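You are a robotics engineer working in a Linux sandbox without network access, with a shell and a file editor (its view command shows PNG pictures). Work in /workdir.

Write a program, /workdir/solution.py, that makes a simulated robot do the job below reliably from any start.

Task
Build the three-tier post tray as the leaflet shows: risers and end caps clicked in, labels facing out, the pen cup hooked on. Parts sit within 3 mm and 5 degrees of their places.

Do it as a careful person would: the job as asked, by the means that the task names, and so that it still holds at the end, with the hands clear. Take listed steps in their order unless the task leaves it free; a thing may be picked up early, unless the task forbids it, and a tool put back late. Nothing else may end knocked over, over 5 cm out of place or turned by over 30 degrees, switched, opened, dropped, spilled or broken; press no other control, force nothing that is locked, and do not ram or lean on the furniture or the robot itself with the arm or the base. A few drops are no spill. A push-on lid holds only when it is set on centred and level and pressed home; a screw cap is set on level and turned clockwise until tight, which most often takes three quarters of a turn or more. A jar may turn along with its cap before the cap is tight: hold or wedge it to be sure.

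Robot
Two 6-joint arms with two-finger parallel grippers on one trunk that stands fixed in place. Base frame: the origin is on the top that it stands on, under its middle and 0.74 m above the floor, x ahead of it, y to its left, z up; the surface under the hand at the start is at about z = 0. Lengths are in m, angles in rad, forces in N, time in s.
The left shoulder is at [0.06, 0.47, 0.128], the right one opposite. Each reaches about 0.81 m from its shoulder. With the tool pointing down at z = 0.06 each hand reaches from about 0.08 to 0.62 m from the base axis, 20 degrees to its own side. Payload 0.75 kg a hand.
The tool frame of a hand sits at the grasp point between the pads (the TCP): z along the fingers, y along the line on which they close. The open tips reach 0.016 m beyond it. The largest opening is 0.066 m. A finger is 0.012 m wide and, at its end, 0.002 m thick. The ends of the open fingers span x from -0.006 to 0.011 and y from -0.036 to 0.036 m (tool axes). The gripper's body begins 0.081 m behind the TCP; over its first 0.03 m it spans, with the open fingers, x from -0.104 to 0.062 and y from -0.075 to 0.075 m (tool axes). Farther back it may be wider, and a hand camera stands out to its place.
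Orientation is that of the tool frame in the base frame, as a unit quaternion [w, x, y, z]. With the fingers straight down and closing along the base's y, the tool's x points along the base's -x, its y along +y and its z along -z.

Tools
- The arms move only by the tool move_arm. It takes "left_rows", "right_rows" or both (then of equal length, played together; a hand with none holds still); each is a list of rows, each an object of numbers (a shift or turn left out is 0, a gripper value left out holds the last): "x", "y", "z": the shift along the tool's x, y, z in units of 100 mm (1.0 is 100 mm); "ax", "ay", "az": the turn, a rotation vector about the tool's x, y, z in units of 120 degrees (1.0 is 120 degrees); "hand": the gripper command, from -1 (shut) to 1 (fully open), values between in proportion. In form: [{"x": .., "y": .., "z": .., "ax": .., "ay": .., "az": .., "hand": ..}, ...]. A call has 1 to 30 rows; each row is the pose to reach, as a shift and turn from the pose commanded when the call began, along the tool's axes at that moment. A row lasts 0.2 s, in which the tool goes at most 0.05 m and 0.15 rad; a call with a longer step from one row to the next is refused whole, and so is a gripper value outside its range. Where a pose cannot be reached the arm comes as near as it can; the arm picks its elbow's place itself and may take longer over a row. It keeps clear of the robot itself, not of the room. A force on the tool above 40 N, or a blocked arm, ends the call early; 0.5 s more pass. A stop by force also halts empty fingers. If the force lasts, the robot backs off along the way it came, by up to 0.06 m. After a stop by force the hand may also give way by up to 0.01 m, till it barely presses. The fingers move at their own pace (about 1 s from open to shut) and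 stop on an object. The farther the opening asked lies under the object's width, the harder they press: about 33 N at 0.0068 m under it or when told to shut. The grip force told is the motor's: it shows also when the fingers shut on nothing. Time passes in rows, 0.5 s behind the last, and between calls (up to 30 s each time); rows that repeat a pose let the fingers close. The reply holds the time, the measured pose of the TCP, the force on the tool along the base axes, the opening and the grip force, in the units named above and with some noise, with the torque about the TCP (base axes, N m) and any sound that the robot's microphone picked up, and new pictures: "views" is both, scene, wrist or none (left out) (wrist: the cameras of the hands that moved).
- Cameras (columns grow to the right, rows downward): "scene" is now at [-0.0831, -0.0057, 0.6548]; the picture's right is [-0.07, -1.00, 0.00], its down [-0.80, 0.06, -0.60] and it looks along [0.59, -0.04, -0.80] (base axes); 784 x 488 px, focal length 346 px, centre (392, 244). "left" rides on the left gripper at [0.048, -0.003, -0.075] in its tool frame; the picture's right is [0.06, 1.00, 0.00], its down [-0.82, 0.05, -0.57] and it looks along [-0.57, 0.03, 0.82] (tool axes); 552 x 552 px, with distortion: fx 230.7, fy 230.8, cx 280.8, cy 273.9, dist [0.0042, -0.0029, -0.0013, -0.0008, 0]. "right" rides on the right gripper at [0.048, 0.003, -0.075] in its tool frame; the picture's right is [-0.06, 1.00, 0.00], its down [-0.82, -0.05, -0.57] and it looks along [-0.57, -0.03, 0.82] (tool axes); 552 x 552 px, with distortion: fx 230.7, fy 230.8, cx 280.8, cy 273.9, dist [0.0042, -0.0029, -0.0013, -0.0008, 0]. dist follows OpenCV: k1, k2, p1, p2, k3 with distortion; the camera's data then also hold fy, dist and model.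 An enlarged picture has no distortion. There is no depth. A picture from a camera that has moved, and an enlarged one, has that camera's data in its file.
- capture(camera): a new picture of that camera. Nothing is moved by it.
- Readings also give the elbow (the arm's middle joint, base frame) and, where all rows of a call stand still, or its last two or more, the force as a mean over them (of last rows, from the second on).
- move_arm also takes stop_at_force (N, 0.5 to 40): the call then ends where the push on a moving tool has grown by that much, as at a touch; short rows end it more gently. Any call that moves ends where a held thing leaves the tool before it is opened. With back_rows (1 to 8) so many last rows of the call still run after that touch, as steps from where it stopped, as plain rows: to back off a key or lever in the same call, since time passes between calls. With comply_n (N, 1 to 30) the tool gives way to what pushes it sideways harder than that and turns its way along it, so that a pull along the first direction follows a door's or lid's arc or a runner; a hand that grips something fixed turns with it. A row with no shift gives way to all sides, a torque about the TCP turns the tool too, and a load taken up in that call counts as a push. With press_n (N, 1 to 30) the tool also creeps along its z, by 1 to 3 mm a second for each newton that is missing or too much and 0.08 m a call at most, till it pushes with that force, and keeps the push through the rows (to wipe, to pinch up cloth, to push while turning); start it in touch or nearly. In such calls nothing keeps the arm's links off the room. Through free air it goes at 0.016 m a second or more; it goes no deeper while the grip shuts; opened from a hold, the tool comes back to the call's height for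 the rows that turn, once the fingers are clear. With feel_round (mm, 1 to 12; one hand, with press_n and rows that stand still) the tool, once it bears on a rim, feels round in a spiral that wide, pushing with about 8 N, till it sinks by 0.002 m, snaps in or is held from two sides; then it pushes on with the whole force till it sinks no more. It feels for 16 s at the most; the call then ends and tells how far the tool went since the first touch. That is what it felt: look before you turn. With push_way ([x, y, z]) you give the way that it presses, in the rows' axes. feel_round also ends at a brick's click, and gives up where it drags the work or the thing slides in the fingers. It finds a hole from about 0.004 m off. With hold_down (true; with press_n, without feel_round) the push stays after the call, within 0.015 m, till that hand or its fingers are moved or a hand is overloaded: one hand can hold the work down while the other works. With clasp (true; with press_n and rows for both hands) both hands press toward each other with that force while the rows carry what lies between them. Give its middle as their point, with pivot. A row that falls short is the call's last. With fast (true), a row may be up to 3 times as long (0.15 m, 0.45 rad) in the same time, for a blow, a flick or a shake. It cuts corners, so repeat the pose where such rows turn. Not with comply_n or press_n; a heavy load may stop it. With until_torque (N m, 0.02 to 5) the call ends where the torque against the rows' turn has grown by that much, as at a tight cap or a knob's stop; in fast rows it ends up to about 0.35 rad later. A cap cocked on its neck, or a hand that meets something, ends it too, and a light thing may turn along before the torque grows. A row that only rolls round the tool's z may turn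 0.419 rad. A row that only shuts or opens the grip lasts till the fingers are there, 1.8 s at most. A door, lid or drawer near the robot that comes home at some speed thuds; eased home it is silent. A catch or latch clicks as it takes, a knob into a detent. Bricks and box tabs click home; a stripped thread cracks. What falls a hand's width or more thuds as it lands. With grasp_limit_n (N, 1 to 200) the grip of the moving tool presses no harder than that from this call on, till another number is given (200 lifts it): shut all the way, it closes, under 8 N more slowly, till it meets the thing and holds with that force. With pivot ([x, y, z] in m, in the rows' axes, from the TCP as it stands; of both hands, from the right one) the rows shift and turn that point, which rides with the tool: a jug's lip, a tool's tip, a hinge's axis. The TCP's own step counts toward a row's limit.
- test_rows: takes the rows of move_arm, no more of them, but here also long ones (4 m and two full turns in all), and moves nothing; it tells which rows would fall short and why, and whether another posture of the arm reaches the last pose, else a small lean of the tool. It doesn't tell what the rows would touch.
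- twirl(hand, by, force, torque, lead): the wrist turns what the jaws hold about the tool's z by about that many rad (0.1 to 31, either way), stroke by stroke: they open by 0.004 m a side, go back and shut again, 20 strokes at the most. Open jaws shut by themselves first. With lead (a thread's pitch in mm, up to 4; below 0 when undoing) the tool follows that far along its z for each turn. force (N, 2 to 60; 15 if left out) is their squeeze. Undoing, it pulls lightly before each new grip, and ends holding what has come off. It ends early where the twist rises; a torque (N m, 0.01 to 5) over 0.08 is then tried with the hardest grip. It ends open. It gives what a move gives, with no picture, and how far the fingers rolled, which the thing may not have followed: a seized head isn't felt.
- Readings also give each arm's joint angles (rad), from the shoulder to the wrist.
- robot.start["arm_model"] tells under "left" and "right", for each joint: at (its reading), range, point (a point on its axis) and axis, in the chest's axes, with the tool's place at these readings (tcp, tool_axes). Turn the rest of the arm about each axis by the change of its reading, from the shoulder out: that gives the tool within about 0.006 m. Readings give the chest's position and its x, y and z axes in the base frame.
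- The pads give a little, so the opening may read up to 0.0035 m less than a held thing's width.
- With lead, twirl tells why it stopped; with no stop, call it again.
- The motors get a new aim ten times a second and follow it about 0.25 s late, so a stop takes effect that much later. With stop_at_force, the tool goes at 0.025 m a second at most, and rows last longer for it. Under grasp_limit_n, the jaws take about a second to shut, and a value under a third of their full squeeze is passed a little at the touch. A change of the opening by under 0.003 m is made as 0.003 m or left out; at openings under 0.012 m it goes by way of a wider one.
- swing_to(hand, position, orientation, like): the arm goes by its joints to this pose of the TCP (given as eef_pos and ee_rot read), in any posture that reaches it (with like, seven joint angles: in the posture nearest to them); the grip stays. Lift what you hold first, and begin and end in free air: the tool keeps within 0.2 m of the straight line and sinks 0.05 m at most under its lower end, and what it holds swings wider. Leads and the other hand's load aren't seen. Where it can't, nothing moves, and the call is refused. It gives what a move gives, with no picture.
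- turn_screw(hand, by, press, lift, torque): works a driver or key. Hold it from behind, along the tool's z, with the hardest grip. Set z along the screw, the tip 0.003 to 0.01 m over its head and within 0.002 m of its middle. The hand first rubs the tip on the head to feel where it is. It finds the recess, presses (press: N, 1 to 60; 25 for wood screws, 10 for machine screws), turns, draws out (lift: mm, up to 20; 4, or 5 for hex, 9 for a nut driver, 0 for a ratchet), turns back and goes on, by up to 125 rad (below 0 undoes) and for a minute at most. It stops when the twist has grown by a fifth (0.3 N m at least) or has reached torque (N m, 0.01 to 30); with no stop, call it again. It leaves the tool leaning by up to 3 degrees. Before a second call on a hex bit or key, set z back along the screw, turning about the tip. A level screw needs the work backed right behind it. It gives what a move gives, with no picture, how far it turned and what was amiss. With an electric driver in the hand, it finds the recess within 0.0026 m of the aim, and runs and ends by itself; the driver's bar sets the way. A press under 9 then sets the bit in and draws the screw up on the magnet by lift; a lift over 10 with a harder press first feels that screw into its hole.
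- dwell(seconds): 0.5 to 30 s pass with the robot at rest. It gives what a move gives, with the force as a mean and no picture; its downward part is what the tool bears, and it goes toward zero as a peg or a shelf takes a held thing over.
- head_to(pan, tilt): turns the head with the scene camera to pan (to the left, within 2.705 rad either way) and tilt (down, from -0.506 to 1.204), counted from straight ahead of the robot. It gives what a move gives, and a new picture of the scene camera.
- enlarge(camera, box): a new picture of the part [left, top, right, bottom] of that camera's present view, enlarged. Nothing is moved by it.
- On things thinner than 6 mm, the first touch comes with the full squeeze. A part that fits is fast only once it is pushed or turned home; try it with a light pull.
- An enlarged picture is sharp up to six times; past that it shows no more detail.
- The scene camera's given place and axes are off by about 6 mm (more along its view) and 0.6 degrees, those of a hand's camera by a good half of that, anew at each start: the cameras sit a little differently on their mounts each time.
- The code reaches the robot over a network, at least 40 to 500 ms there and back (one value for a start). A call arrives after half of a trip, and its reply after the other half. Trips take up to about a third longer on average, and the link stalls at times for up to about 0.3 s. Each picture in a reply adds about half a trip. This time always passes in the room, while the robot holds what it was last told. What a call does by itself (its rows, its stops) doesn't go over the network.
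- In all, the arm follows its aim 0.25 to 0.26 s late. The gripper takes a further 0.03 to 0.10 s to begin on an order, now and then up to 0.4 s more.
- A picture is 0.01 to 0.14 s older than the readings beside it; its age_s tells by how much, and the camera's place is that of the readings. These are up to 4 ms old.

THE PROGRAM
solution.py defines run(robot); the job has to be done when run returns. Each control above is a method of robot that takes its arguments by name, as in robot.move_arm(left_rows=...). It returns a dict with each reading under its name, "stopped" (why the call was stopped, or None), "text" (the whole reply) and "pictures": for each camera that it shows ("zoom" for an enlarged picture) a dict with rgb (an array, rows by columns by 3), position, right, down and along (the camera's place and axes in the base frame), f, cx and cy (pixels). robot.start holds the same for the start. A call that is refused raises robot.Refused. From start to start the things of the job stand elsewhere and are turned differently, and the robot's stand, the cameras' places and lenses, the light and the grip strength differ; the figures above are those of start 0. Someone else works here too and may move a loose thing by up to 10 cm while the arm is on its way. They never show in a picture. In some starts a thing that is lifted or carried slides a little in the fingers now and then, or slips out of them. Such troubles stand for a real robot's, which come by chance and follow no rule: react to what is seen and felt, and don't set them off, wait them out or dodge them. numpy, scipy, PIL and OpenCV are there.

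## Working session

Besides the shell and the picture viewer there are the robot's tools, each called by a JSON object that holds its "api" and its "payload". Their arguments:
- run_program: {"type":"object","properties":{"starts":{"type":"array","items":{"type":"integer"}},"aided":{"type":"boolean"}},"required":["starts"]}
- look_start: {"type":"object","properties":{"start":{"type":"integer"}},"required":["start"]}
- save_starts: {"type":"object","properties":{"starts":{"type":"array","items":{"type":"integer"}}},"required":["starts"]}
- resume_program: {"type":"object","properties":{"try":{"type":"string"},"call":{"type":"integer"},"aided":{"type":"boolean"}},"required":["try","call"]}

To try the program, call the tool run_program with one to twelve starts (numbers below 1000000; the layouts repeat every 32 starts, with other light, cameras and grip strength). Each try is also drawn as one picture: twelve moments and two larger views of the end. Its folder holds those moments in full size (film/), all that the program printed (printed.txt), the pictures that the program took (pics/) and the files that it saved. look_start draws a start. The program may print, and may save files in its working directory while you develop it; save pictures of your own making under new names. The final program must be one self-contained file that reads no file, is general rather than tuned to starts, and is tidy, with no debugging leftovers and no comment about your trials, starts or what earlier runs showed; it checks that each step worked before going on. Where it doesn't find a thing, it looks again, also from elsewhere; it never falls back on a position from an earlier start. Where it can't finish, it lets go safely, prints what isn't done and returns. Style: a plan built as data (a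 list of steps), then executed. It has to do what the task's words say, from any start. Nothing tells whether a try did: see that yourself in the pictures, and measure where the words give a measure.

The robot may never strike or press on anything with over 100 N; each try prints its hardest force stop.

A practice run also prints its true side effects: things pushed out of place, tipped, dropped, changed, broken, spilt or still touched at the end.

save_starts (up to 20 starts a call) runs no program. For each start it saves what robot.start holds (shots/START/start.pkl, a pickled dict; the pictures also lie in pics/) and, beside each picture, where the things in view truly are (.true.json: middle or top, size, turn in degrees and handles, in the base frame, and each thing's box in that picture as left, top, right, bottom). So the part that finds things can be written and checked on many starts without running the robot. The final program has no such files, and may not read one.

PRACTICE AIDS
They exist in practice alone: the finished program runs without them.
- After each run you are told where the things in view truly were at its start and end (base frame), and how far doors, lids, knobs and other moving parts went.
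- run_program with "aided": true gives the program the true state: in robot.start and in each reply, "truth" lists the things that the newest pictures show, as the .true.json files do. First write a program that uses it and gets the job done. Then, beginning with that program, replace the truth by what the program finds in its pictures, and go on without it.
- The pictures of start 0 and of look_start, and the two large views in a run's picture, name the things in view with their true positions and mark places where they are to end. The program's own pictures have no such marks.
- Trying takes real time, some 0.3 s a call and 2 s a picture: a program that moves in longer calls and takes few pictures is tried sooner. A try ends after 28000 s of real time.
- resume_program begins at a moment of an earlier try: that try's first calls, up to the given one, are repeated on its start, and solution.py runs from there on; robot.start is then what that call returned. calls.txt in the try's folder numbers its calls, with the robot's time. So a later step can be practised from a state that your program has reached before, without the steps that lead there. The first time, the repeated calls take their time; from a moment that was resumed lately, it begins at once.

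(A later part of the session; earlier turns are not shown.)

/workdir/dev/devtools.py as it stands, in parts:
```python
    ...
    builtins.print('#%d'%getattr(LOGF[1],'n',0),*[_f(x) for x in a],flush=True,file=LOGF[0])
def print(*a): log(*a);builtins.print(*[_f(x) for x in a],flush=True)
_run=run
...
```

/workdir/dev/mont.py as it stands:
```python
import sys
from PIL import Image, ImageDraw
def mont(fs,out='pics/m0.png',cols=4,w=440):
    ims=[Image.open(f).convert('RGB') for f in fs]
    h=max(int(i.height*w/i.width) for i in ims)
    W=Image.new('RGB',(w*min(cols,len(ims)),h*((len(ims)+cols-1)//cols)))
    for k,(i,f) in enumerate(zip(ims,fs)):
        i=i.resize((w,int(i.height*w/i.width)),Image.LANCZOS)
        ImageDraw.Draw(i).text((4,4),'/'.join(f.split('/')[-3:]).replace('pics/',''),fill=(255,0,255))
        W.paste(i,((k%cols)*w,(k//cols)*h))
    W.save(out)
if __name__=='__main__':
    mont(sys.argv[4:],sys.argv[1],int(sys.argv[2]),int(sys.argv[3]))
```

{"api": "run_program", "payload": {"starts": [0,1,2,3,4,6,9,12,14,15,16,18]}}

```text
start 0: the program ran to its end; ended at 215 s after 131 calls; force stops 0; side effects: none; picture: runs/015_start0/film.png
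truly, at the start (base frame, m): black bottom tray middle [0.293, 0.023, 0.018], turned 178.0 degrees; blue middle tray middle [0.41, 0.292, 0.016], turned -82.0 degrees; orange top tray middle [0.442, -0.351, 0.016], turned -94.0 degrees; green label middle [0.172, -0.171, 0.014], turned -176.0 degrees; yellow label middle [0.333, -0.111, 0.014], turned -146.0 degrees; red label middle [0.168, -0.274, 0.014], turned -170.0 degrees; white divider middle [0.258, -0.35, 0.027], turned 0.0 degrees; white divider middle [0.289, -0.35, 0.027], turned 0.0 degrees; grey pen cup middle [0.48, -0.159, 0.035], turned 25.0 degrees; silver riser middle [0.283, 0.373, 0.044], turned -90.0 degrees; silver riser middle [0.283, 0.328, 0.044], turned -90.0 degrees; silver riser middle [0.283, 0.283, 0.044], turned -90.0 degrees; silver riser middle [0.283, 0.238, 0.044], turned -90.0 degrees; silver riser middle [0.283, 0.193, 0.044], turned -90.0 degrees; silver riser middle [0.283, 0.148, 0.044], turned -90.0 degrees; silver riser middle [0.235, 0.373, 0.044], turned -90.0 degrees
truly, at the end (base frame, m): black bottom tray middle [0.24, 0.019, 0.018], turned -6.0 degrees; blue middle tray middle [0.41, 0.292, 0.016], turned -82.0 degrees; orange top tray middle [0.442, -0.351, 0.016], turned -94.0 degrees; green label middle [0.172, -0.171, 0.014], turned -176.0 degrees; yellow label middle [0.333, -0.111, 0.014], turned -146.0 degrees; red label middle [0.168, -0.274, 0.014], turned -170.0 degrees; white divider middle [0.258, -0.35, 0.027], turned 0.0 degrees; white divider middle [0.289, -0.35, 0.027], turned 0.0 degrees; grey pen cup middle [0.48, -0.159, 0.035], turned 25.0 degrees; silver riser middle [0.283, 0.373, 0.044], turned -90.0 degrees; silver riser middle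 [0.283, 0.328, 0.044], turned -90.0 degrees; silver riser middle [0.283, 0.283, 0.044], turned -90.0 degrees; silver riser middle [0.283, 0.238, 0.044], turned -90.0 degrees; silver riser middle [0.283, 0.193, 0.044], turned -89.0 degrees; silver riser middle [0.331, 0.19, 0.008], turned -162.0 degrees; silver riser middle [0.235, 0.373, 0.044], turned -90.0 degrees
Trouble: the left arm stopped: stopped in row 29 (left hand): the held thing left the tool; the commanded pose is now the measured one
Trouble: the riser 6 is not where it was
Trouble: the riser 6 is not where it was
Trouble: the riser 6 is not where it was
Trouble: the riser 6 is not where it was
Trouble: the riser 6 is not where it was
Trouble: the riser 6 is not where it was
Trouble: the riser 6 is not where it was
Trouble: the riser 6 is not where it was
Trouble: the riser 6 is not where it was
Trouble: the riser 6 is not where it was
Not done: riser on the black tray; riser on the black tray; riser on the black tray; riser on the black tray; green label on the black tray; blue tray on the black tray; riser on the blue tray; riser on the blue tray; riser on the blue tray; riser on the blue tray; yellow label on the blue tray; orange tray on the blue tray; red label on the orange tray; divider on the orange tray; divider on the orange tray; pen cup on the orange tray; end cap on the orange tray; end cap on the orange tray; end cap on the orange tray; end cap on the orange tray

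start 1: the program ran to its end; ended at 747 s after 541 calls; force stops 1, the hardest at 40 N; side effects: tower top is still touched; picture: runs/015_start1/film.png
truly, at the start (base frame, m): black bottom tray middle [0.309, 0.105, 0.018], turned -90.0 degrees; blue middle tray middle [0.416, 0.435, 0.016], turned -90.0 degrees; orange top tray middle [0.515, -0.288, 0.016], turned 103.0 degrees; green label middle [0.152, -0.278, 0.014], turned -117.0 degrees; yellow label middle [0.509, -0.087, 0.014], turned 165.0 degrees; red label middle [0.184, -0.043, 0.014], turned 110.0 degrees; white divider middle [0.258, -0.2, 0.027], turned 0.0 degrees; white divider middle [0.289, -0.2, 0.027], turned 0.0 degrees; grey pen cup middle [0.437, 0.124, 0.035], turned -85.0 degrees; silver riser middle [0.283, 0.523, 0.044], turned -90.0 degrees; silver riser middle [0.283, 0.478, 0.044], turned -90.0 degrees; silver riser middle [0.283, 0.433, 0.044], turned -90.0 degrees; silver riser middle [0.283, 0.388, 0.044], turned -90.0 degrees; silver riser middle [0.283, 0.343, 0.044], turned -90.0 degrees; silver riser middle [0.283, 0.298, 0.044], turned -90.0 degrees; silver riser middle [0.235, 0.523, 0.044], turned -90.0 degrees
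truly, at the end (base frame, m): black bottom tray middle [0.27, 0.062, 0.018], turned -18.0 degrees; blue middle tray middle [0.271, 0.062, 0.106], turned -18.0 degrees; orange top tray middle [0.271, 0.06, 0.199], turned -19.0 degrees; green label middle [0.246, -0.012, 0.025], turned -18.0 degrees; yellow label middle [0.245, -0.012, 0.112], turned -18.0 degrees; red label middle [0.184, -0.043, 0.014], turned 110.0 degrees; white divider middle [0.258, -0.2, 0.027], turned 0.0 degrees; white divider middle [0.289, -0.2, 0.027], turned 0.0 degrees; grey pen cup middle [0.099, 0.271, 0.035], turned -179.0 degrees; silver riser middle [0.367, -0.036, 0.15], turned 103.0 degrees; silver riser middle [0.134, 0.042, 0.063], turned -124.0 degrees; silver riser middle [0.174, 0.159, 0.063], turned -125.0 degrees; silver riser middle [0.175, 0.159, 0.15], turned -78.0 degrees; silver riser middle [0.135, 0.041, 0.15], turned 57.0 degrees; black end cap middle [0.235, 0.433, 0.018], turned -90.0 degrees; black end cap middle [0.235, 0.388, 0.018], turned -90.0 degrees
Trouble: the orange tray does not go in
Trouble: the right arm stopped: stopped in row 2 (right hand): the force on the tool passed its limit at 40 N (the readings are from after the stop); the commanded pose is now the measured one
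Trouble: the blue tray is not where it was
Trouble: no room for the hand where the orange tray is to lie
Trouble: no room for the hand where the orange tray is to lie
Trouble: no room for the hand where the orange tray is to lie
Trouble: no room for the hand where the orange tray is to lie
Trouble: no room for the hand where the orange tray is to lie
Trouble: no room for the hand where the orange tray is to lie
Trouble: no room for the hand where the orange tray is to lie
Trouble: no room for the hand where the orange tray is to lie
Trouble: no room for the hand where the orange tray is to lie
Trouble: no room for the hand where the orange tray is to lie
Trouble: no room for the hand where the orange tray is to lie
Trouble: no room for the hand where the orange tray is to lie
Trouble: no room for the hand where the orange tray is to lie
Trouble: no room for the hand where the orange tray is to lie
Trouble: no room for the hand where the orange tray is to lie
Trouble: no room for the hand where the orange tray is to lie
Trouble: no room for the hand where the orange tray is to lie
Not done: orange tray on the blue tray; red label on the orange tray; divider on the orange tray; divider on the orange tray; pen cup on the orange tray; end cap on the orange tray; end cap on the orange tray; end cap on the orange tray; end cap on the orange tray

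start 2: the program ran to its end; ended at 965 s after 692 calls; force stops 0; side effects: none; picture: runs/015_start2/film.png
truly, at the start (base frame, m): black bottom tray middle [0.281, -0.029, 0.018], turned -35.0 degrees; blue middle tray middle [0.409, 0.274, 0.016], turned -88.0 degrees; orange top tray middle [0.567, -0.374, 0.016], turned 166.0 degrees; green label middle [0.136, -0.314, 0.014], turned 8.0 degrees; yellow label middle [0.334, -0.229, 0.014], turned -108.0 degrees; red label middle [0.381, -0.217, 0.014], turned -118.0 degrees; white divider middle [0.258, -0.35, 0.027], turned 0.0 degrees; white divider middle [0.289, -0.35, 0.027], turned 0.0 degrees; grey pen cup middle [0.484, -0.148, 0.035], turned -4.0 degrees; silver riser middle [0.283, 0.373, 0.044], turned -90.0 degrees; silver riser middle [0.283, 0.328, 0.044], turned -90.0 degrees; silver riser middle [0.283, 0.283, 0.044], turned -90.0 degrees; silver riser middle [0.283, 0.238, 0.044], turned -90.0 degrees; silver riser middle [0.283, 0.193, 0.044], turned -90.0 degrees; silver riser middle [0.283, 0.148, 0.044], turned -90.0 degrees; silver riser middle [0.235, 0.373, 0.044], turned -90.0 degrees
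truly, at the end (base frame, m): black bottom tray middle [0.267, 0.008, 0.018], turned -14.0 degrees; blue middle tray middle [0.266, 0.008, 0.106], turned -14.0 degrees; orange top tray middle [0.266, 0.007, 0.193], turned -14.0 degrees; green label middle [0.247, -0.068, 0.025], turned -14.0 degrees; yellow label middle [0.245, -0.068, 0.112], turned -14.0 degrees; red label middle [0.247, -0.069, 0.199], turned -14.0 degrees; white divider middle [0.302, -0.001, 0.203], turned 166.0 degrees; white divider middle [0.23, 0.017, 0.203], turned 166.0 degrees; grey pen cup middle [0.393, -0.023, 0.176], turned -14.0 degrees; silver riser middle [0.163, 0.098, 0.15], turned 116.0 degrees; silver riser middle [0.133, -0.022, 0.063], turned 106.0 degrees; silver riser middle [0.163, 0.098, 0.063], turned -148.0 degrees; silver riser middle [0.37, -0.082, 0.063], turned -177.0 degrees; silver riser middle [0.133, -0.022, 0.15], turned 105.0 degrees; silver riser middle [0.369, -0.082, 0.15], turned 151.0 degrees; black end cap middle [0.132, -0.023, 0.211], turned 136.0 degrees
Trouble: the yellow label is not where it was
The post tray is built.

start 3: the program ran to its end; ended at 2364 s after 1314 calls; force stops 1, the hardest at 40 N; side effects: none; picture: runs/015_start3/film.png
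truly, at the start (base frame, m): black bottom tray middle [0.29, -0.05, 0.018], turned -91.0 degrees; blue middle tray middle [0.422, 0.267, 0.016], turned -88.0 degrees; orange top tray middle [0.511, -0.348, 0.016], turned 24.0 degrees; green label middle [0.17, -0.374, 0.014], turned 140.0 degrees; yellow label middle [0.154, -0.131, 0.014], turned 52.0 degrees; red label middle [0.182, -0.51, 0.014], turned 40.0 degrees; white divider middle [0.258, -0.35, 0.027], turned 0.0 degrees; white divider middle [0.289, -0.35, 0.027], turned 0.0 degrees; grey pen cup middle [0.471, -0.087, 0.035], turned -82.0 degrees; silver riser middle [0.283, 0.373, 0.044], turned -90.0 degrees; silver riser middle [0.283, 0.328, 0.044], turned -90.0 degrees; silver riser middle [0.283, 0.283, 0.044], turned -90.0 degrees; silver riser middle [0.283, 0.238, 0.044], turned -90.0 degrees; silver riser middle [0.283, 0.193, 0.044], turned -90.0 degrees; silver riser middle [0.283, 0.148, 0.044], turned -90.0 degrees; silver riser middle [0.235, 0.373, 0.044], turned -90.0 degrees
truly, at the end (base frame, m): black bottom tray middle [0.299, -0.07, 0.018], turned -9.0 degrees; blue middle tray middle [0.299, -0.071, 0.106], turned -9.0 degrees; orange top tray middle [0.3, -0.07, 0.193], turned -9.0 degrees; green label middle [0.288, -0.148, 0.025], turned -9.0 degrees; yellow label middle [0.293, -0.149, 0.112], turned -9.0 degrees; red label middle [0.182, -0.51, 0.014], turned 40.0 degrees; white divider middle [0.258, -0.35, 0.027], turned 0.0 degrees; white divider middle [0.289, -0.35, 0.027], turned 0.0 degrees; grey pen cup middle [0.471, -0.087, 0.035], turned -82.0 degrees; silver riser middle [0.41, -0.152, 0.15], turned -25.0 degrees; silver riser middle [0.168, -0.112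, 0.063], turned -119.0 degrees; silver riser middle [0.188, 0.011, 0.063], turned -114.0 degrees; silver riser middle [0.409, -0.151, 0.063], turned -173.0 degrees; silver riser middle [0.169, -0.112, 0.15], turned -39.0 degrees; silver riser middle [0.189, 0.01, 0.15], turned 139.0 degrees; black end cap middle [0.43, -0.029, 0.211], turned 6.0 degrees
Trouble: the fingers missed the red label
Trouble: the fingers missed the red label
Trouble: the fingers missed the red label
Trouble: the fingers missed the red label
Trouble: the fingers missed the red label
Trouble: the fingers missed the red label
Trouble: the fingers missed the red label
Trouble: the fingers missed the red label
Trouble: the fingers missed the red label
Trouble: the fingers missed the red label
Trouble: the fingers missed the divider 2
Trouble: the fingers missed the divider 2
Trouble: the fingers missed the divider 2
Trouble: the fingers missed the divider 2
Trouble: the fingers missed the divider 2
Trouble: the fingers missed the divider 2
Trouble: the fingers missed the divider 2
Trouble: the fingers missed the divider 2
Trouble: the fingers missed the divider 2
Trouble: the fingers missed the divider 2
Trouble: the fingers missed the divider 2
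Trouble: the fingers missed the divider 2
Trouble: the fingers missed the divider 2
Trouble: the fingers missed the divider 2
Trouble: the fingers missed the divider 2
Trouble: the fingers missed the divider 2
Trouble: the fingers missed the divider 2
Trouble: the fingers missed the divider 2
Trouble: the fingers missed the divider 2
Trouble: the fingers missed the divider 2
Trouble: the fingers missed the pen cup
Trouble: the orange tray is not in sight
Trouble: no hand gets at the pen cup
Trouble: no hand gets at the pen cup
Trouble: no hand gets at the pen cup
Trouble: no hand gets at the pen cup
Trouble: no hand gets at the pen cup
Trouble: no hand gets at the pen cup
Trouble: no hand gets at the pen cup
Trouble: no hand gets at the pen cup
Trouble: the fingers missed the end cap 4
Trouble: the right arm stopped: stopped in row 3 (right hand): the force on the tool passed its limit at 40 N (the readings are from after the stop); the commanded pose is now the measured one
Trouble: no free way for the right arm
Trouble: no free way for the right arm
Not done: red label on the orange tray; divider on the orange tray; divider on the orange tray; pen cup on the orange tray

start 4: the program ran to its end; ended at 1259 s after 872 calls; force stops 0; side effects: none; picture: runs/015_start4/film.png
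truly, at the start (base frame, m): black bottom tray middle [0.309, 0.106, 0.018], turned -4.0 degrees; blue middle tray middle [0.416, 0.369, 0.016], turned -92.0 degrees; orange top tray middle [0.504, -0.324, 0.016], turned -78.0 degrees; green label middle [0.334, -0.117, 0.014], turned -153.0 degrees; yellow label middle [0.16, -0.115, 0.014], turned 82.0 degrees; red label middle [0.195, -0.334, 0.014], turned 69.0 degrees; white divider middle [0.258, -0.25, 0.027], turned 0.0 degrees; white divider middle [0.289, -0.25, 0.027], turned 0.0 degrees; grey pen cup middle [0.557, -0.042, 0.035], turned 84.0 degrees; silver riser middle [0.283, 0.473, 0.044], turned -90.0 degrees; silver riser middle [0.283, 0.428, 0.044], turned -90.0 degrees; silver riser middle [0.283, 0.383, 0.044], turned -90.0 degrees; silver riser middle [0.283, 0.338, 0.044], turned -90.0 degrees; silver riser middle [0.283, 0.293, 0.044], turned -90.0 degrees; silver riser middle [0.283, 0.248, 0.044], turned -90.0 degrees; silver riser middle [0.235, 0.473, 0.044], turned -90.0 degrees
truly, at the end (base frame, m): black bottom tray middle [0.268, 0.05, 0.018], turned -25.0 degrees; blue middle tray middle [0.268, 0.049, 0.106], turned -25.0 degrees; orange top tray middle [0.268, 0.048, 0.193], turned -25.0 degrees; green label middle [0.236, -0.022, 0.025], turned -25.0 degrees; yellow label middle [0.235, -0.022, 0.112], turned -25.0 degrees; red label middle [0.236, -0.024, 0.199], turned -25.0 degrees; white divider middle [0.302, 0.033, 0.203], turned -25.0 degrees; white divider middle [0.235, 0.063, 0.203], turned -25.0 degrees; grey pen cup middle [0.387, -0.007, 0.176], turned -25.0 degrees; silver riser middle [0.353, -0.059, 0.15], turned 113.0 degrees; silver riser middle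 [0.131, 0.044, 0.063], turned 48.0 degrees; silver riser middle [0.183, 0.157, 0.063], turned -145.0 degrees; silver riser middle [0.353, -0.058, 0.063], turned 156.0 degrees; silver riser middle [0.131, 0.044, 0.15], turned 66.0 degrees; silver riser middle [0.183, 0.156, 0.15], turned 96.0 degrees; black end cap middle [0.131, 0.043, 0.211], turned 95.0 degrees
Trouble: the black tray is not where it was
Trouble: the end cap 4 does not go in
The post tray is built.

start 6: the program ran to its end; ended at 1142 s after 880 calls; force stops 0; side effects: none; picture: runs/015_start6/film.png
truly, at the start (base frame, m): black bottom tray middle [0.29, 0.057, 0.018], turned 71.0 degrees; blue middle tray middle [0.424, 0.382, 0.016], turned -87.0 degrees; orange top tray middle [0.51, -0.297, 0.016], turned 176.0 degrees; green label middle [0.149, -0.161, 0.014], turned -83.0 degrees; yellow label middle [0.184, -0.397, 0.014], turned 160.0 degrees; red label middle [0.387, -0.137, 0.014], turned 57.0 degrees; white divider middle [0.258, -0.25, 0.027], turned 0.0 degrees; white divider middle [0.289, -0.25, 0.027], turned 0.0 degrees; grey pen cup middle [0.465, -0.14, 0.035], turned -24.0 degrees; silver riser middle [0.283, 0.473, 0.044], turned -90.0 degrees; silver riser middle [0.283, 0.428, 0.044], turned -90.0 degrees; silver riser middle [0.283, 0.383, 0.044], turned -90.0 degrees; silver riser middle [0.283, 0.338, 0.044], turned -90.0 degrees; silver riser middle [0.283, 0.293, 0.044], turned -90.0 degrees; silver riser middle [0.283, 0.248, 0.044], turned -90.0 degrees; silver riser middle [0.235, 0.473, 0.044], turned -90.0 degrees
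truly, at the end (base frame, m): black bottom tray middle [0.263, 0.044, 0.018], turned -24.0 degrees; blue middle tray middle [0.263, 0.044, 0.106], turned -24.0 degrees; orange top tray middle [0.51, -0.297, 0.016], turned 176.0 degrees; green label middle [0.231, -0.027, 0.025], turned -24.0 degrees; yellow label middle [0.184, -0.397, 0.014], turned 160.0 degrees; red label middle [0.387, -0.137, 0.014], turned 57.0 degrees; white divider middle [0.258, -0.25, 0.027], turned 0.0 degrees; white divider middle [0.289, -0.25, 0.027], turned 0.0 degrees; grey pen cup middle [0.465, -0.14, 0.035], turned -24.0 degrees; silver riser middle [0.349, -0.062, 0.15], turned -55.0 degrees; silver riser middle [0.4, 0.051, 0.15], turned -39.0 degrees; silver riser middle [0.126, 0.038, 0.063], turned -132.0 degrees; silver riser middle [0.177, 0.151, 0.063], turned -132.0 degrees; silver riser middle [0.348, -0.063, 0.063], turned -55.0 degrees; silver riser middle [0.177, 0.151, 0.15], turned -55.0 degrees; silver riser middle [0.126, 0.038, 0.15], turned -54.0 degrees
Trouble: the blue tray does not go in
Trouble: the blue tray does not go in
Trouble: the fingers missed the yellow label
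Trouble: the fingers missed the yellow label
Trouble: the fingers missed the yellow label
Trouble: the fingers missed the yellow label
Trouble: the fingers missed the yellow label
Trouble: the fingers missed the yellow label
Trouble: the fingers missed the yellow label
Trouble: the fingers missed the yellow label
Trouble: the fingers missed the yellow label
Trouble: the fingers missed the yellow label
Trouble: the fingers missed the orange tray
Trouble: the fingers missed the orange tray
Trouble: the fingers missed the orange tray
Trouble: the fingers missed the orange tray
Trouble: the fingers missed the orange tray
Trouble: the fingers missed the orange tray
Trouble: the fingers missed the orange tray
Trouble: the fingers missed the orange tray
Trouble: the fingers missed the orange tray
Trouble: the fingers missed the orange tray
Not done: yellow label on the blue tray; orange tray on the blue tray; red label on the orange tray; divider on the orange tray; divider on the orange tray; pen cup on the orange tray; end cap on the orange tray; end cap on the orange tray; end cap on the orange tray; end cap on the orange tray

start 9: the program ran to its end; ended at 1496 s after 832 calls; force stops 0; side effects: none; picture: runs/015_start9/film.png
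truly, at the start (base frame, m): black bottom tray middle [0.32, 0.061, 0.018], turned -89.0 degrees; blue middle tray middle [0.41, 0.398, 0.016], turned -81.0 degrees; orange top tray middle [0.519, -0.292, 0.016], turned 131.0 degrees; green label middle [0.156, -0.368, 0.014], turned -167.0 degrees; yellow label middle [0.161, -0.229, 0.014], turned -97.0 degrees; red label middle [0.187, 0.05, 0.014], turned 32.0 degrees; white divider middle [0.258, -0.25, 0.027], turned 0.0 degrees; white divider middle [0.289, -0.25, 0.027], turned 0.0 degrees; grey pen cup middle [0.46, 0.093, 0.035], turned 26.0 degrees; silver riser middle [0.283, 0.473, 0.044], turned -90.0 degrees; silver riser middle [0.283, 0.428, 0.044], turned -90.0 degrees; silver riser middle [0.283, 0.383, 0.044], turned -90.0 degrees; silver riser middle [0.283, 0.338, 0.044], turned -90.0 degrees; silver riser middle [0.283, 0.293, 0.044], turned -90.0 degrees; silver riser middle [0.283, 0.248, 0.044], turned -90.0 degrees; silver riser middle [0.235, 0.473, 0.044], turned -90.0 degrees
truly, at the end (base frame, m): black bottom tray middle [0.266, 0.042, 0.018], turned -24.0 degrees; blue middle tray middle [0.266, 0.043, 0.106], turned -24.0 degrees; orange top tray middle [0.519, -0.292, 0.016], turned 131.0 degrees; green label middle [0.156, -0.368, 0.014], turned -167.0 degrees; yellow label middle [0.161, -0.229, 0.014], turned -97.0 degrees; red label middle [0.099, -0.145, 0.014], turned 75.0 degrees; white divider middle [0.258, -0.25, 0.027], turned 0.0 degrees; white divider middle [0.289, -0.25, 0.027], turned 0.0 degrees; grey pen cup middle [0.461, 0.094, 0.035], turned 26.0 degrees; silver riser middle [0.351, -0.064, 0.15], turned -56.0 degrees; silver riser middle [0.403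, 0.049, 0.15], turned -24.0 degrees; silver riser middle [0.129, 0.036, 0.063], turned -131.0 degrees; silver riser middle [0.18, 0.149, 0.063], turned -132.0 degrees; silver riser middle [0.351, -0.064, 0.063], turned 156.0 degrees; silver riser middle [0.181, 0.15, 0.15], turned -55.0 degrees; silver riser middle [0.129, 0.037, 0.15], turned -70.0 degrees
Trouble: the left arm stopped: stopped in row 2 (left hand): the held thing left the tool; the commanded pose is now the measured one
Trouble: the fingers missed the green label
Trouble: the fingers missed the green label
Trouble: the fingers missed the green label
Trouble: the fingers missed the green label
Trouble: the fingers missed the green label
Trouble: the fingers missed the green label
Trouble: the fingers missed the green label
Trouble: the fingers missed the green label
Trouble: the fingers missed the green label
Trouble: the fingers missed the green label
Trouble: the blue tray is not where it was
Trouble: the blue tray is not where it was
Trouble: the fingers missed the yellow label
Trouble: the yellow label is not where it was
Trouble: the fingers missed the yellow label
Trouble: the fingers missed the yellow label
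Trouble: the fingers missed the yellow label
Trouble: the fingers missed the yellow label
Trouble: the fingers missed the yellow label
Trouble: the fingers missed the yellow label
Trouble: the fingers missed the yellow label
Trouble: the fingers missed the yellow label
Trouble: the fingers missed the orange tray
Trouble: the right arm cannot reach that far
Trouble: the right arm cannot reach that far
Trouble: the right arm cannot reach that far
Trouble: the right arm cannot reach that far
Trouble: the right arm cannot reach that far
Trouble: the right arm cannot reach that far
Trouble: the right arm cannot reach that far
Trouble: the right arm cannot reach that far
Trouble: the right arm cannot reach that far
Not done: green label on the black tray; yellow label on the blue tray; orange tray on the blue tray; red label on the orange tray; divider on the orange tray; divider on the orange tray; pen cup on the orange tray; end cap on the orange tray; end cap on the orange tray; end cap on the orange tray; end cap on the orange tray

start 12: the program ran to its end; ended at 897 s after 556 calls; force stops 0; side effects: none; picture: runs/015_start12/film.png
truly, at the start (base frame, m): black bottom tray middle [0.287, 0.048, 0.018], turned -91.0 degrees; blue middle tray middle [0.37, 0.362, 0.016], turned -93.0 degrees; orange top tray middle [0.457, -0.297, 0.016], turned 167.0 degrees; green label middle [0.11, -0.089, 0.014], turned -31.0 degrees; yellow label middle [0.087, -0.35, 0.014], turned -157.0 degrees; red label middle [0.462, -0.057, 0.014], turned -61.0 degrees; white divider middle [0.208, -0.25, 0.027], turned 0.0 degrees; white divider middle [0.239, -0.25, 0.027], turned 0.0 degrees; grey pen cup middle [0.423, 0.131, 0.035], turned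 -151.0 degrees; silver riser middle [0.233, 0.473, 0.044], turned -90.0 degrees; silver riser middle [0.233, 0.428, 0.044], turned -90.0 degrees; silver riser middle [0.233, 0.383, 0.044], turned -90.0 degrees; silver riser middle [0.233, 0.338, 0.044], turned -90.0 degrees; silver riser middle [0.233, 0.293, 0.044], turned -90.0 degrees; silver riser middle [0.233, 0.248, 0.044], turned -90.0 degrees; silver riser middle [0.185, 0.473, 0.044], turned -90.0 degrees
truly, at the end (base frame, m): black bottom tray middle [0.265, 0.036, 0.018], turned -25.0 degrees; blue middle tray middle [0.265, 0.036, 0.106], turned -24.0 degrees; orange top tray middle [0.457, -0.297, 0.016], turned 167.0 degrees; green label middle [0.232, -0.035, 0.025], turned -25.0 degrees; yellow label middle [0.087, -0.35, 0.014], turned -157.0 degrees; red label middle [0.462, -0.057, 0.014], turned -61.0 degrees; white divider middle [0.208, -0.25, 0.027], turned 0.0 degrees; white divider middle [0.239, -0.25, 0.027], turned 0.0 degrees; grey pen cup middle [0.423, 0.131, 0.035], turned -151.0 degrees; silver riser middle [0.401, 0.042, 0.15], turned 111.0 degrees; silver riser middle [0.35, -0.071, 0.15], turned 122.0 degrees; silver riser middle [0.128, 0.03, 0.063], turned 50.0 degrees; silver riser middle [0.18, 0.143, 0.063], turned -146.0 degrees; silver riser middle [0.35, -0.072, 0.063], turned 170.0 degrees; silver riser middle [0.185, 0.473, 0.044], turned -90.0 degrees; silver riser middle [0.185, 0.427, 0.044], turned -93.0 degrees
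Trouble: the riser 1 does not go in
Trouble: the fingers missed the riser 8
Trouble: the fingers missed the riser 8
Trouble: the fingers missed the riser 8
Trouble: the fingers missed the riser 8
Trouble: the fingers missed the riser 8
Trouble: the fingers missed the riser 8
Trouble: the fingers missed the riser 8
Trouble: the fingers missed the riser 8
Trouble: the fingers missed the riser 8
Trouble: the fingers missed the riser 8
Not done: riser on the blue tray; riser on the blue tray; yellow label on the blue tray; orange tray on the blue tray; red label on the orange tray; divider on the orange tray; divider on the orange tray; pen cup on the orange tray; end cap on the orange tray; end cap on the orange tray; end cap on the orange tray; end cap on the orange tray

start 14: the program ran to its end; ended at 1226 s after 845 calls; force stops 0; side effects: none; picture: runs/015_start14/film.png
truly, at the start (base frame, m): black bottom tray middle [0.285, -0.042, 0.018], turned -90.0 degrees; blue middle tray middle [0.416, 0.256, 0.016], turned -89.0 degrees; orange top tray middle [0.488, -0.382, 0.016], turned 73.0 degrees; green label middle [0.165, -0.186, 0.014], turned -101.0 degrees; yellow label middle [0.176, -0.366, 0.004], turned 36.0 degrees; red label middle [0.18, -0.306, 0.014], turned 100.0 degrees; white divider middle [0.258, -0.35, 0.027], turned 0.0 degrees; white divider middle [0.289, -0.35, 0.027], turned 0.0 degrees; grey pen cup middle [0.495, -0.159, 0.035], turned 158.0 degrees; silver riser middle [0.283, 0.373, 0.044], turned -90.0 degrees; silver riser middle [0.283, 0.328, 0.044], turned -90.0 degrees; silver riser middle [0.283, 0.283, 0.044], turned -90.0 degrees; silver riser middle [0.283, 0.238, 0.044], turned -90.0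 degrees; silver riser middle [0.283, 0.193, 0.044], turned -90.0 degrees; silver riser middle [0.283, 0.148, 0.044], turned -90.0 degrees; silver riser middle [0.235, 0.373, 0.044], turned -90.0 degrees
truly, at the end (base frame, m): black bottom tray middle [0.261, 0.009, 0.018], turned -14.0 degrees; blue middle tray middle [0.261, 0.009, 0.106], turned -14.0 degrees; orange top tray middle [0.261, 0.008, 0.193], turned -15.0 degrees; green label middle [0.242, -0.067, 0.025], turned -14.0 degrees; yellow label middle [0.176, -0.366, 0.004], turned 36.0 degrees; red label middle [0.241, -0.067, 0.199], turned -15.0 degrees; white divider middle [0.297, -0.001, 0.203], turned 165.0 degrees; white divider middle [0.225, 0.017, 0.203], turned -14.0 degrees; grey pen cup middle [0.388, -0.024, 0.176], turned -15.0 degrees; silver riser middle [0.364, -0.082, 0.15], turned -44.0 degrees; silver riser middle [0.128, -0.021, 0.063], turned -120.0 degrees; silver riser middle [0.159, 0.099, 0.063], turned -121.0 degrees; silver riser middle [0.395, 0.039, 0.063], turned -61.0 degrees; silver riser middle [0.364, -0.081, 0.063], turned -179.0 degrees; silver riser middle [0.127, -0.021, 0.15], turned -60.0 degrees; silver riser middle [0.158, 0.099, 0.15], turned 120.0 degrees
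Trouble: the yellow label is not where it was
Trouble: the yellow label is not where it was
Trouble: the fingers missed the yellow label
Trouble: the yellow label is not where it was
Trouble: the fingers missed the yellow label
Trouble: the yellow label is not where it was
Trouble: the fingers missed the yellow label
Trouble: the yellow label is not where it was
Trouble: the yellow label is not where it was
Trouble: the yellow label is not where it was
Trouble: the right arm stopped: stopped in row 3 (right hand): the held thing left the tool; the commanded pose is now the measured one
Trouble: the end cap 4 does not go in
Not done: yellow label on the blue tray

start 15: the program ran to its end; ended at 1511 s after 807 calls; force stops 0; side effects: none; picture: runs/015_start15/film.png
truly, at the start (base frame, m): black bottom tray middle [0.293, 0.006, 0.018], turned -98.0 degrees; blue middle tray middle [0.399, 0.316, 0.016], turned -88.0 degrees; orange top tray middle [0.558, -0.174, 0.016], turned -166.0 degrees; green label middle [0.182, -0.351, 0.014], turned 149.0 degrees; yellow label middle [0.162, -0.191, 0.014], turned 75.0 degrees; red label middle [0.189, -0.175, 0.004], turned 71.0 degrees; white divider middle [0.258, -0.3, 0.027], turned 0.0 degrees; white divider middle [0.289, -0.3, 0.027], turned 0.0 degrees; grey pen cup middle [0.453, 0.026, 0.035], turned -83.0 degrees; silver riser middle [0.283, 0.423, 0.044], turned -90.0 degrees; silver riser middle [0.283, 0.378, 0.044], turned -90.0 degrees; silver riser middle [0.283, 0.333, 0.044], turned -90.0 degrees; silver riser middle [0.283, 0.288, 0.044], turned -90.0 degrees; silver riser middle [0.283, 0.243, 0.044], turned -90.0 degrees; silver riser middle [0.283, 0.198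, 0.044], turned -90.0 degrees; silver riser middle [0.235, 0.423, 0.044], turned -90.0 degrees
truly, at the end (base frame, m): black bottom tray middle [0.248, 0.027, 0.018], turned -25.0 degrees; blue middle tray middle [0.249, 0.026, 0.106], turned -25.0 degrees; orange top tray middle [0.249, 0.025, 0.193], turned -25.0 degrees; green label middle [0.227, -0.05, 0.025], turned -25.0 degrees; yellow label middle [0.219, -0.046, 0.112], turned -25.0 degrees; red label middle [0.217, -0.047, 0.199], turned -25.0 degrees; white divider middle [0.282, 0.01, 0.203], turned 155.0 degrees; white divider middle [0.215, 0.041, 0.203], turned 155.0 degrees; grey pen cup middle [0.368, -0.03, 0.176], turned -25.0 degrees; silver riser middle [0.112, 0.022, 0.063], turned 79.0 degrees; silver riser middle [0.164, 0.135, 0.063], turned -144.0 degrees; silver riser middle [0.332, -0.082, 0.063], turned -175.0 degrees; silver riser middle [0.112, 0.022, 0.15], turned 80.0 degrees; silver riser middle [0.165, 0.134, 0.15], turned 120.0 degrees; black end cap middle [0.112, 0.021, 0.211], turned 108.0 degrees; black end cap middle [0.165, 0.133, 0.211], turned -25.0 degrees
Trouble: the yellow label is not where it was
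Trouble: the yellow label is not where it was
Trouble: the orange tray is not where it was
The post tray is built.

start 16: the program ran to its end; ended at 734 s after 460 calls; force stops 1, the hardest at 51 N; side effects: none; picture: runs/015_start16/film.png
truly, at the start (base frame, m): black bottom tray middle [0.358, -0.053, 0.018], turned -84.0 degrees; blue middle tray middle [0.407, 0.302, 0.016], turned -92.0 degrees; orange top tray middle [0.414, -0.35, 0.016], turned -91.0 degrees; green label middle [0.292, -0.47, 0.019], turned 116.0 degrees; yellow label middle [0.197, -0.435, 0.014], turned -94.0 degrees; red label middle [0.177, -0.223, 0.014], turned 140.0 degrees; white divider middle [0.258, -0.35, 0.027], turned 0.0 degrees; white divider middle [0.289, -0.35, 0.027], turned 0.0 degrees; grey pen cup middle [0.498, -0.111, 0.035], turned 95.0 degrees; silver riser middle [0.283, 0.373, 0.044], turned -90.0 degrees; silver riser middle [0.283, 0.328, 0.044], turned -90.0 degrees; silver riser middle [0.283, 0.283, 0.044], turned -90.0 degrees; silver riser middle [0.283, 0.238, 0.044], turned -90.0 degrees; silver riser middle [0.283, 0.193, 0.044], turned -90.0 degrees; silver riser middle [0.283, 0.148, 0.044], turned -90.0 degrees; silver riser middle [0.235, 0.373, 0.044], turned -90.0 degrees
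truly, at the end (base frame, m): black bottom tray middle [0.261, 0.014, 0.018], turned -15.0 degrees; blue middle tray middle [0.407, 0.302, 0.016], turned -92.0 degrees; orange top tray middle [0.414, -0.35, 0.016], turned -91.0 degrees; green label middle [0.292, -0.47, 0.019], turned 116.0 degrees; yellow label middle [0.197, -0.435, 0.014], turned -94.0 degrees; red label middle [0.177, -0.223, 0.014], turned 140.0 degrees; white divider middle [0.258, -0.35, 0.027], turned 0.0 degrees; white divider middle [0.289, -0.35, 0.027], turned 0.0 degrees; grey pen cup middle [0.498, -0.111, 0.035], turned 95.0 degrees; silver riser middle [0.283, 0.373, 0.044], turned -90.0 degrees; silver riser middle [0.283, 0.328, 0.044], turned -90.0 degrees; silver riser middle [0.283, 0.283, 0.044], turned -90.0 degrees; silver riser middle [0.283, 0.238, 0.044], turned -90.0 degrees; silver riser middle [0.343, -0.069, 0.026], turned -50.0 degrees; silver riser middle [0.279, -0.053, 0.015], turned -101.0 degrees; silver riser middle [0.235, 0.373, 0.044], turned -90.0 degrees
Trouble: the right arm stopped: stopped in row 10 (right hand): the held thing left the tool; the commanded pose is now the measured one
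Trouble: the fingers missed the riser 6
Trouble: the fingers missed the riser 6
Trouble: the fingers missed the riser 6
Trouble: the riser 6 does not go in
Trouble: the fingers missed the riser 5
Trouble: the fingers missed the riser 5
Trouble: the riser 5 does not go in
Trouble: the left arm stopped: stopped in row 1 (left hand): the force on the tool passed its limit at 51 N (the readings are from after the stop); the commanded pose is now the measured one
Trouble: the riser 5 is not where it was
Trouble: the riser 5 is not where it was
Not done: riser on the black tray; riser on the black tray; riser on the black tray; riser on the black tray; green label on the black tray; blue tray on the black tray; riser on the blue tray; riser on the blue tray; riser on the blue tray; riser on the blue tray; yellow label on the blue tray; orange tray on the blue tray; red label on the orange tray; divider on the orange tray; divider on the orange tray; pen cup on the orange tray; end cap on the orange tray; end cap on the orange tray; end cap on the orange tray; end cap on the orange tray

start 18: the program ran to its end; ended at 1496 s after 843 calls; force stops 1, the hardest at 48 N; side effects: none; picture: runs/015_start18/film.png
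truly, at the start (base frame, m): black bottom tray middle [0.217, -0.022, 0.018], turned -176.0 degrees; blue middle tray middle [0.416, 0.297, 0.016], turned -89.0 degrees; orange top tray middle [0.545, -0.321, 0.016], turned 90.0 degrees; green label middle [0.154, -0.285, 0.014], turned 158.0 degrees; yellow label middle [0.524, -0.141, 0.014], turned -176.0 degrees; red label middle [0.206, -0.179, 0.018], turned -142.0 degrees; white divider middle [0.258, -0.3, 0.027], turned 0.0 degrees; white divider middle [0.289, -0.3, 0.027], turned 0.0 degrees; grey pen cup middle [0.452, 0.052, 0.035], turned -123.0 degrees; silver riser middle [0.283, 0.423, 0.044], turned -90.0 degrees; silver riser middle [0.283, 0.378, 0.044], turned -90.0 degrees; silver riser middle [0.283, 0.333, 0.044], turned -90.0 degrees; silver riser middle [0.283, 0.288, 0.044], turned -90.0 degrees; silver riser middle [0.283, 0.243, 0.044], turned -90.0 degrees; silver riser middle [0.283, 0.198, 0.044], turned -90.0 degrees; silver riser middle [0.235, 0.423, 0.044], turned -90.0 degrees
truly, at the end (base frame, m): black bottom tray middle [0.256, 0.036, 0.018], turned -36.0 degrees; blue middle tray middle [0.255, 0.036, 0.106], turned -36.0 degrees; orange top tray middle [0.255, 0.037, 0.193], turned -36.0 degrees; green label middle [0.211, -0.028, 0.025], turned -36.0 degrees; yellow label middle [0.212, -0.029, 0.112], turned -36.0 degrees; red label middle [0.211, -0.029, 0.199], turned -36.0 degrees; white divider middle [0.285, 0.015, 0.203], turned -36.0 degrees; white divider middle [0.225, 0.059, 0.203], turned -36.0 degrees; grey pen cup middle [0.376, -0.018, 0.176], turned -36.0 degrees; silver riser middle [0.318, -0.085, 0.15], turned 114.0 degrees; silver riser middle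 [0.121, 0.058, 0.063], turned -126.0 degrees; silver riser middle [0.193, 0.158, 0.063], turned -112.0 degrees; silver riser middle [0.391, 0.015, 0.063], turned 159.0 degrees; silver riser middle [0.319, -0.085, 0.063], turned 162.0 degrees; silver riser middle [0.12, 0.057, 0.15], turned 68.0 degrees; silver riser middle [0.192, 0.158, 0.15], turned 113.0 degrees
Trouble: the orange tray is not where it was
Trouble: the orange tray is not where it was
Trouble: the orange tray is not where it was
Trouble: the left arm stopped: stopped in row 10 (left hand): the force on the tool passed its limit at 48 N (the readings are from after the stop); the commanded pose is now the measured one
Trouble: the end cap 1 has slipped out
Trouble: the end cap 1 is not where it was
Trouble: the end cap 1 is not where it was
Trouble: the end cap 1 is not where it was
Trouble: the end cap 1 is not where it was
Trouble: the end cap 1 is not where it was
Trouble: the end cap 1 is not where it was
Trouble: the end cap 1 is not where it was
Trouble: the end cap 1 is not where it was
Trouble: the end cap 1 is not where it was
Trouble: the end cap 1 is not where it was
Trouble: the end cap 1 is not where it was
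Trouble: the end cap 1 is not where it was
Trouble: the end cap 1 is not where it was
Trouble: the end cap 1 is not where it was
Trouble: the end cap 1 is not where it was
Not done: end cap on the orange tray; end cap on the orange tray
```

```bash
cd /workdir && sed -i "s/^def print(\*a): log(\*a);builtins.print(\*\[_f(x) for x in a\],flush=True)/def print(*a):\n    log(*a)\n    if a[0]!='Trouble:': builtins.print(str(a[0])[:90],flush=True)/" dev/devtools.py && grep -v guess runs/015_start0/log.txt | cut -c1-200 | sed -n 1,75p
```

```text
#7 found blue tray [407.5 294.5 0.0 -0.0 0.0 -81.8]
#8 found orange tray [440.0 -348.9 0.0 -0.1 -0.0 -94.2]
#9 found black tray [291.0 26.0 3.0 0.0 -0.1 178.0]
#10 found leaflet [523.7 165.5 15.7 -0.1 26.4 1.8]
#11 found rack [266.4 261.9 0.3 0.0 -0.0 -0.2]
#12 check riser 1 32.48 0.5331
#13 check riser 2 28.4 0.5325
#14 check riser 3 18.16 0.5643
#15 check riser 4 18.64 0.6052
#16 check riser 5 18.64 0.616
#17 check riser 6 18.56 0.6626
#18 check riser 7 32.16 0.614
#19 check riser 8 22.0 0.4736
#20 check end cap 1 29.85 0.7966
#21 check end cap 2 36.3 0.8301
#22 check end cap 3 36.45 0.7939
#23 check end cap 4 36.6 0.8106
#24 found stand [280.0 -349.5 -0.2 -0.1 -0.1 -0.2]
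#25 check divider 1 119.8473 0.8388
#26 check divider 2 61.886 0.8287
#27 found pen cup [494.5 -158.6 -3.5 -0.4 -0.5 24.9]
#28    ink 0.27 1.94
#28 found green label [178.6 -169.8 -1.3 -1.0 0.8 -176.7]
#29    ink 0.42 2.36
#29 found yellow label [339.1 -110.2 0.4 -0.6 0.2 -146.2]
#30    ink 0.43 2.21
#30 found red label [173.6 -273.1 -0.3 -0.8 0.4 -170.5]
#31 fingers 0.6 [1.6 0.2 1.0 -0.1 0.1 0.3]
#32 fingers 0.9429 [2.2 -1.9 8.7 -0.1 0.0 0.0]
#34 peek rack [[106.1, 0.36]]
#37 peek stand [[191.17, 0.69]]
#37 site [-10.0 -10.0 20.0] 2.0394 0.024
#39 == lay black tray left [-0.8 -78.5 25.0 179.8 -0.0 9.0] 1.5625 [255.0 30.0 3.0 0.0 0.0 -5.0]
#41   look 90.9011 0.3851 [-3.8 -2.4 32.9 0.3 0.5 -0.4]
#45   look 93.8108 0.4121 [-1.2 -1.2 17.6 0.2 0.0 0.1]
#48   look 99.9902 0.4293 [1.2 0.5 -0.0 -0.1 0.1 0.2]
#49   grip 0.0032 32.8
#52   held 0.3 422.6111 0.5051 [] [5.1 -1.6 -0.2 -9.4 -1.7 -0.6]
#52   held 5 422.2518 0.5035 [] [5.2 -1.6 0.1 -9.4 -1.8 -0.5]
#53    t=62 stopped in row 29 (left hand): the held thing left the tool; the commanded pose is now the measured one
#53 Trouble: the left arm stopped: stopped in row 29 (left hand): the held thing left the tool; the commanded pose is now the measured one
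#54 dropped black tray 0.0
#59 origin black tray 448.6573 0.3416
#60 found black tray [245.7 28.4 3.1 -0.0 0.1 -5.6]
#60 #### step black tray True
#61 == fit riser 6 left [0.0 0.0 16.0 0.0 151.4 0.0] 0.036 0.8387
#63   look 21.84 0.0987 [21.7 -0.4 29.6 0.6 -0.8 0.5]
#63 Trouble: the riser 6 is not where it was
#67 == fit riser 6 left [0.0 0.0 16.0 0.0 151.4 0.0] 0.036 0.839
#69   look 26.4 0.1604 [15.4 -1.4 30.7 0.2 0.2 0.2]
#69 Trouble: the riser 6 is not where it was
#73 == fit riser 6 left [0.0 0.0 16.0 0.0 151.4 0.0] 0.036 0.8389
#75   look 24.32 0.1228 [19.9 -2.2 32.3 -0.3 -0.0 -0.3]
#77   look 34.48 0.0415 [10.2 -0.3 15.4 0.0 0.2 -0.1]
#77 Trouble: the riser 6 is not where it was
#81 == fit riser 6 left [0.0 0.0 16.0 0.0 151.4 0.0] 0.036 0.8389
#83   look 24.24 0.1046 [18.3 -0.6 27.7 0.2 -0.0 0.2]
#85   look 36.48 0.0356 [8.7 1.1 13.4 0.1 -0.0 0.1]
#85 Trouble: the riser 6 is not where it was
#89 == fit riser 6 left [0.0 0.0 16.0 0.0 151.4 0.0] 0.036 0.8385
#91   look 26.96 0.088 [16.5 3.1 29.5 -0.0 0.1 -0.3]
#93   look 35.28 0.0399 [9.0 1.2 15.3 0.0 0.0 -0.0]
#93 Trouble: the riser 6 is not where it was
#97 == fit riser 6 left [0.0 0.0 16.0 0.0 151.4 0.0] 0.036 0.839
#99   look 27.2 0.1479 [13.6 -1.0 30.6 0.0 0.2 0.2]
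#101   look 34.88 0.0406 [7.7 0.4 17.1 -0.2 0.2 -0.1]
#101 Trouble: the riser 6 is not where it was
#105 == fit riser 6 left [0.0 0.0 16.0 0.0 151.4 0.0] 0.036 0.8406
#107   look 25.2 0.1009 [17.5 -0.5 30.5 -0.2 -0.1 0.0]
#109   look 34.72 0.0385 [8.3 0.2 17.0 -0.2 -0.1 0.0]
#109 Trouble: the riser 6 is not where it was
#113 == fit riser 6 left [0.0 0.0 16.0 0.0 151.4 0.0] 0.036 0.8401
#115   look 25.92 0.0712 [15.0 0.6 33.9 -0.2 -0.1 0.2]
#115 Trouble: the riser 6 is not where it was
#119 == fit riser 6 left [0.0 0.0 16.0 0.0 151.4 0.0] 0.036 0.8402
```

```bash
cd /workdir && for s in 0 2 3; do stat -c '%n %y' runs/015_start$s/solution.py runs/015_start$s/film.png; done; ls runs/015_start0 | head -50 | tr '\n' ' '; cd runs/015_start0; python3 ../../dev/mont.py ../../pics/m0.png 3 520 ov0048_0.jpg ov0052_0.jpg ov0052_1.jpg ov0059_0.jpg ov0063_0.jpg ov0077_0.jpg
```

```text
runs/015_start0/solution.py 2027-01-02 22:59:09.674408543 +0000
runs/015_start0/film.png 1970-01-01 00:00:00.000000000 +0000
runs/015_start2/solution.py 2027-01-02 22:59:08.763222533 +0000
runs/015_start2/film.png 1970-01-01 00:00:00.000000000 +0000
runs/015_start3/solution.py 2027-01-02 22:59:11.201645417 +0000
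runs/015_start3/film.png 1970-01-01 00:00:00.000000000 +0000
calls.txt film film.png log.pkl log.txt ov0007_0.jpg ov0008_0.jpg ov0009_0.jpg ov0010_0.jpg ov0011_0.jpg ov0012_0.jpg ov0013_0.jpg ov0014_0.jpg ov0015_0.jpg ov0016_0.jpg ov0017_0.jpg ov0018_0.jpg ov0019_0.jpg ov0020_0.jpg ov0021_0.jpg ov0022_0.jpg ov0023_0.jpg ov0024_0.jpg ov0025_0.jpg ov0026_0.jpg ov0027_0.jpg ov0028_0.jpg ov0029_0.jpg ov0030_0.jpg ov0034_0.jpg ov0037_0.jpg ov0039_0.jpg ov0041_0.jpg ov0045_0.jpg ov0048_0.jpg ov0052_0.jpg ov0052_1.jpg ov0059_0.jpg ov0060_0.jpg ov0061_0.jpg ov0063_0.jpg ov0067_0.jpg ov0069_0.jpg ov0073_0.jpg ov0075_0.jpg ov0077_0.jpg ov0081_0.jpg ov0083_0.jpg ov0085_0.jpg ov0089_0.jpg 
```

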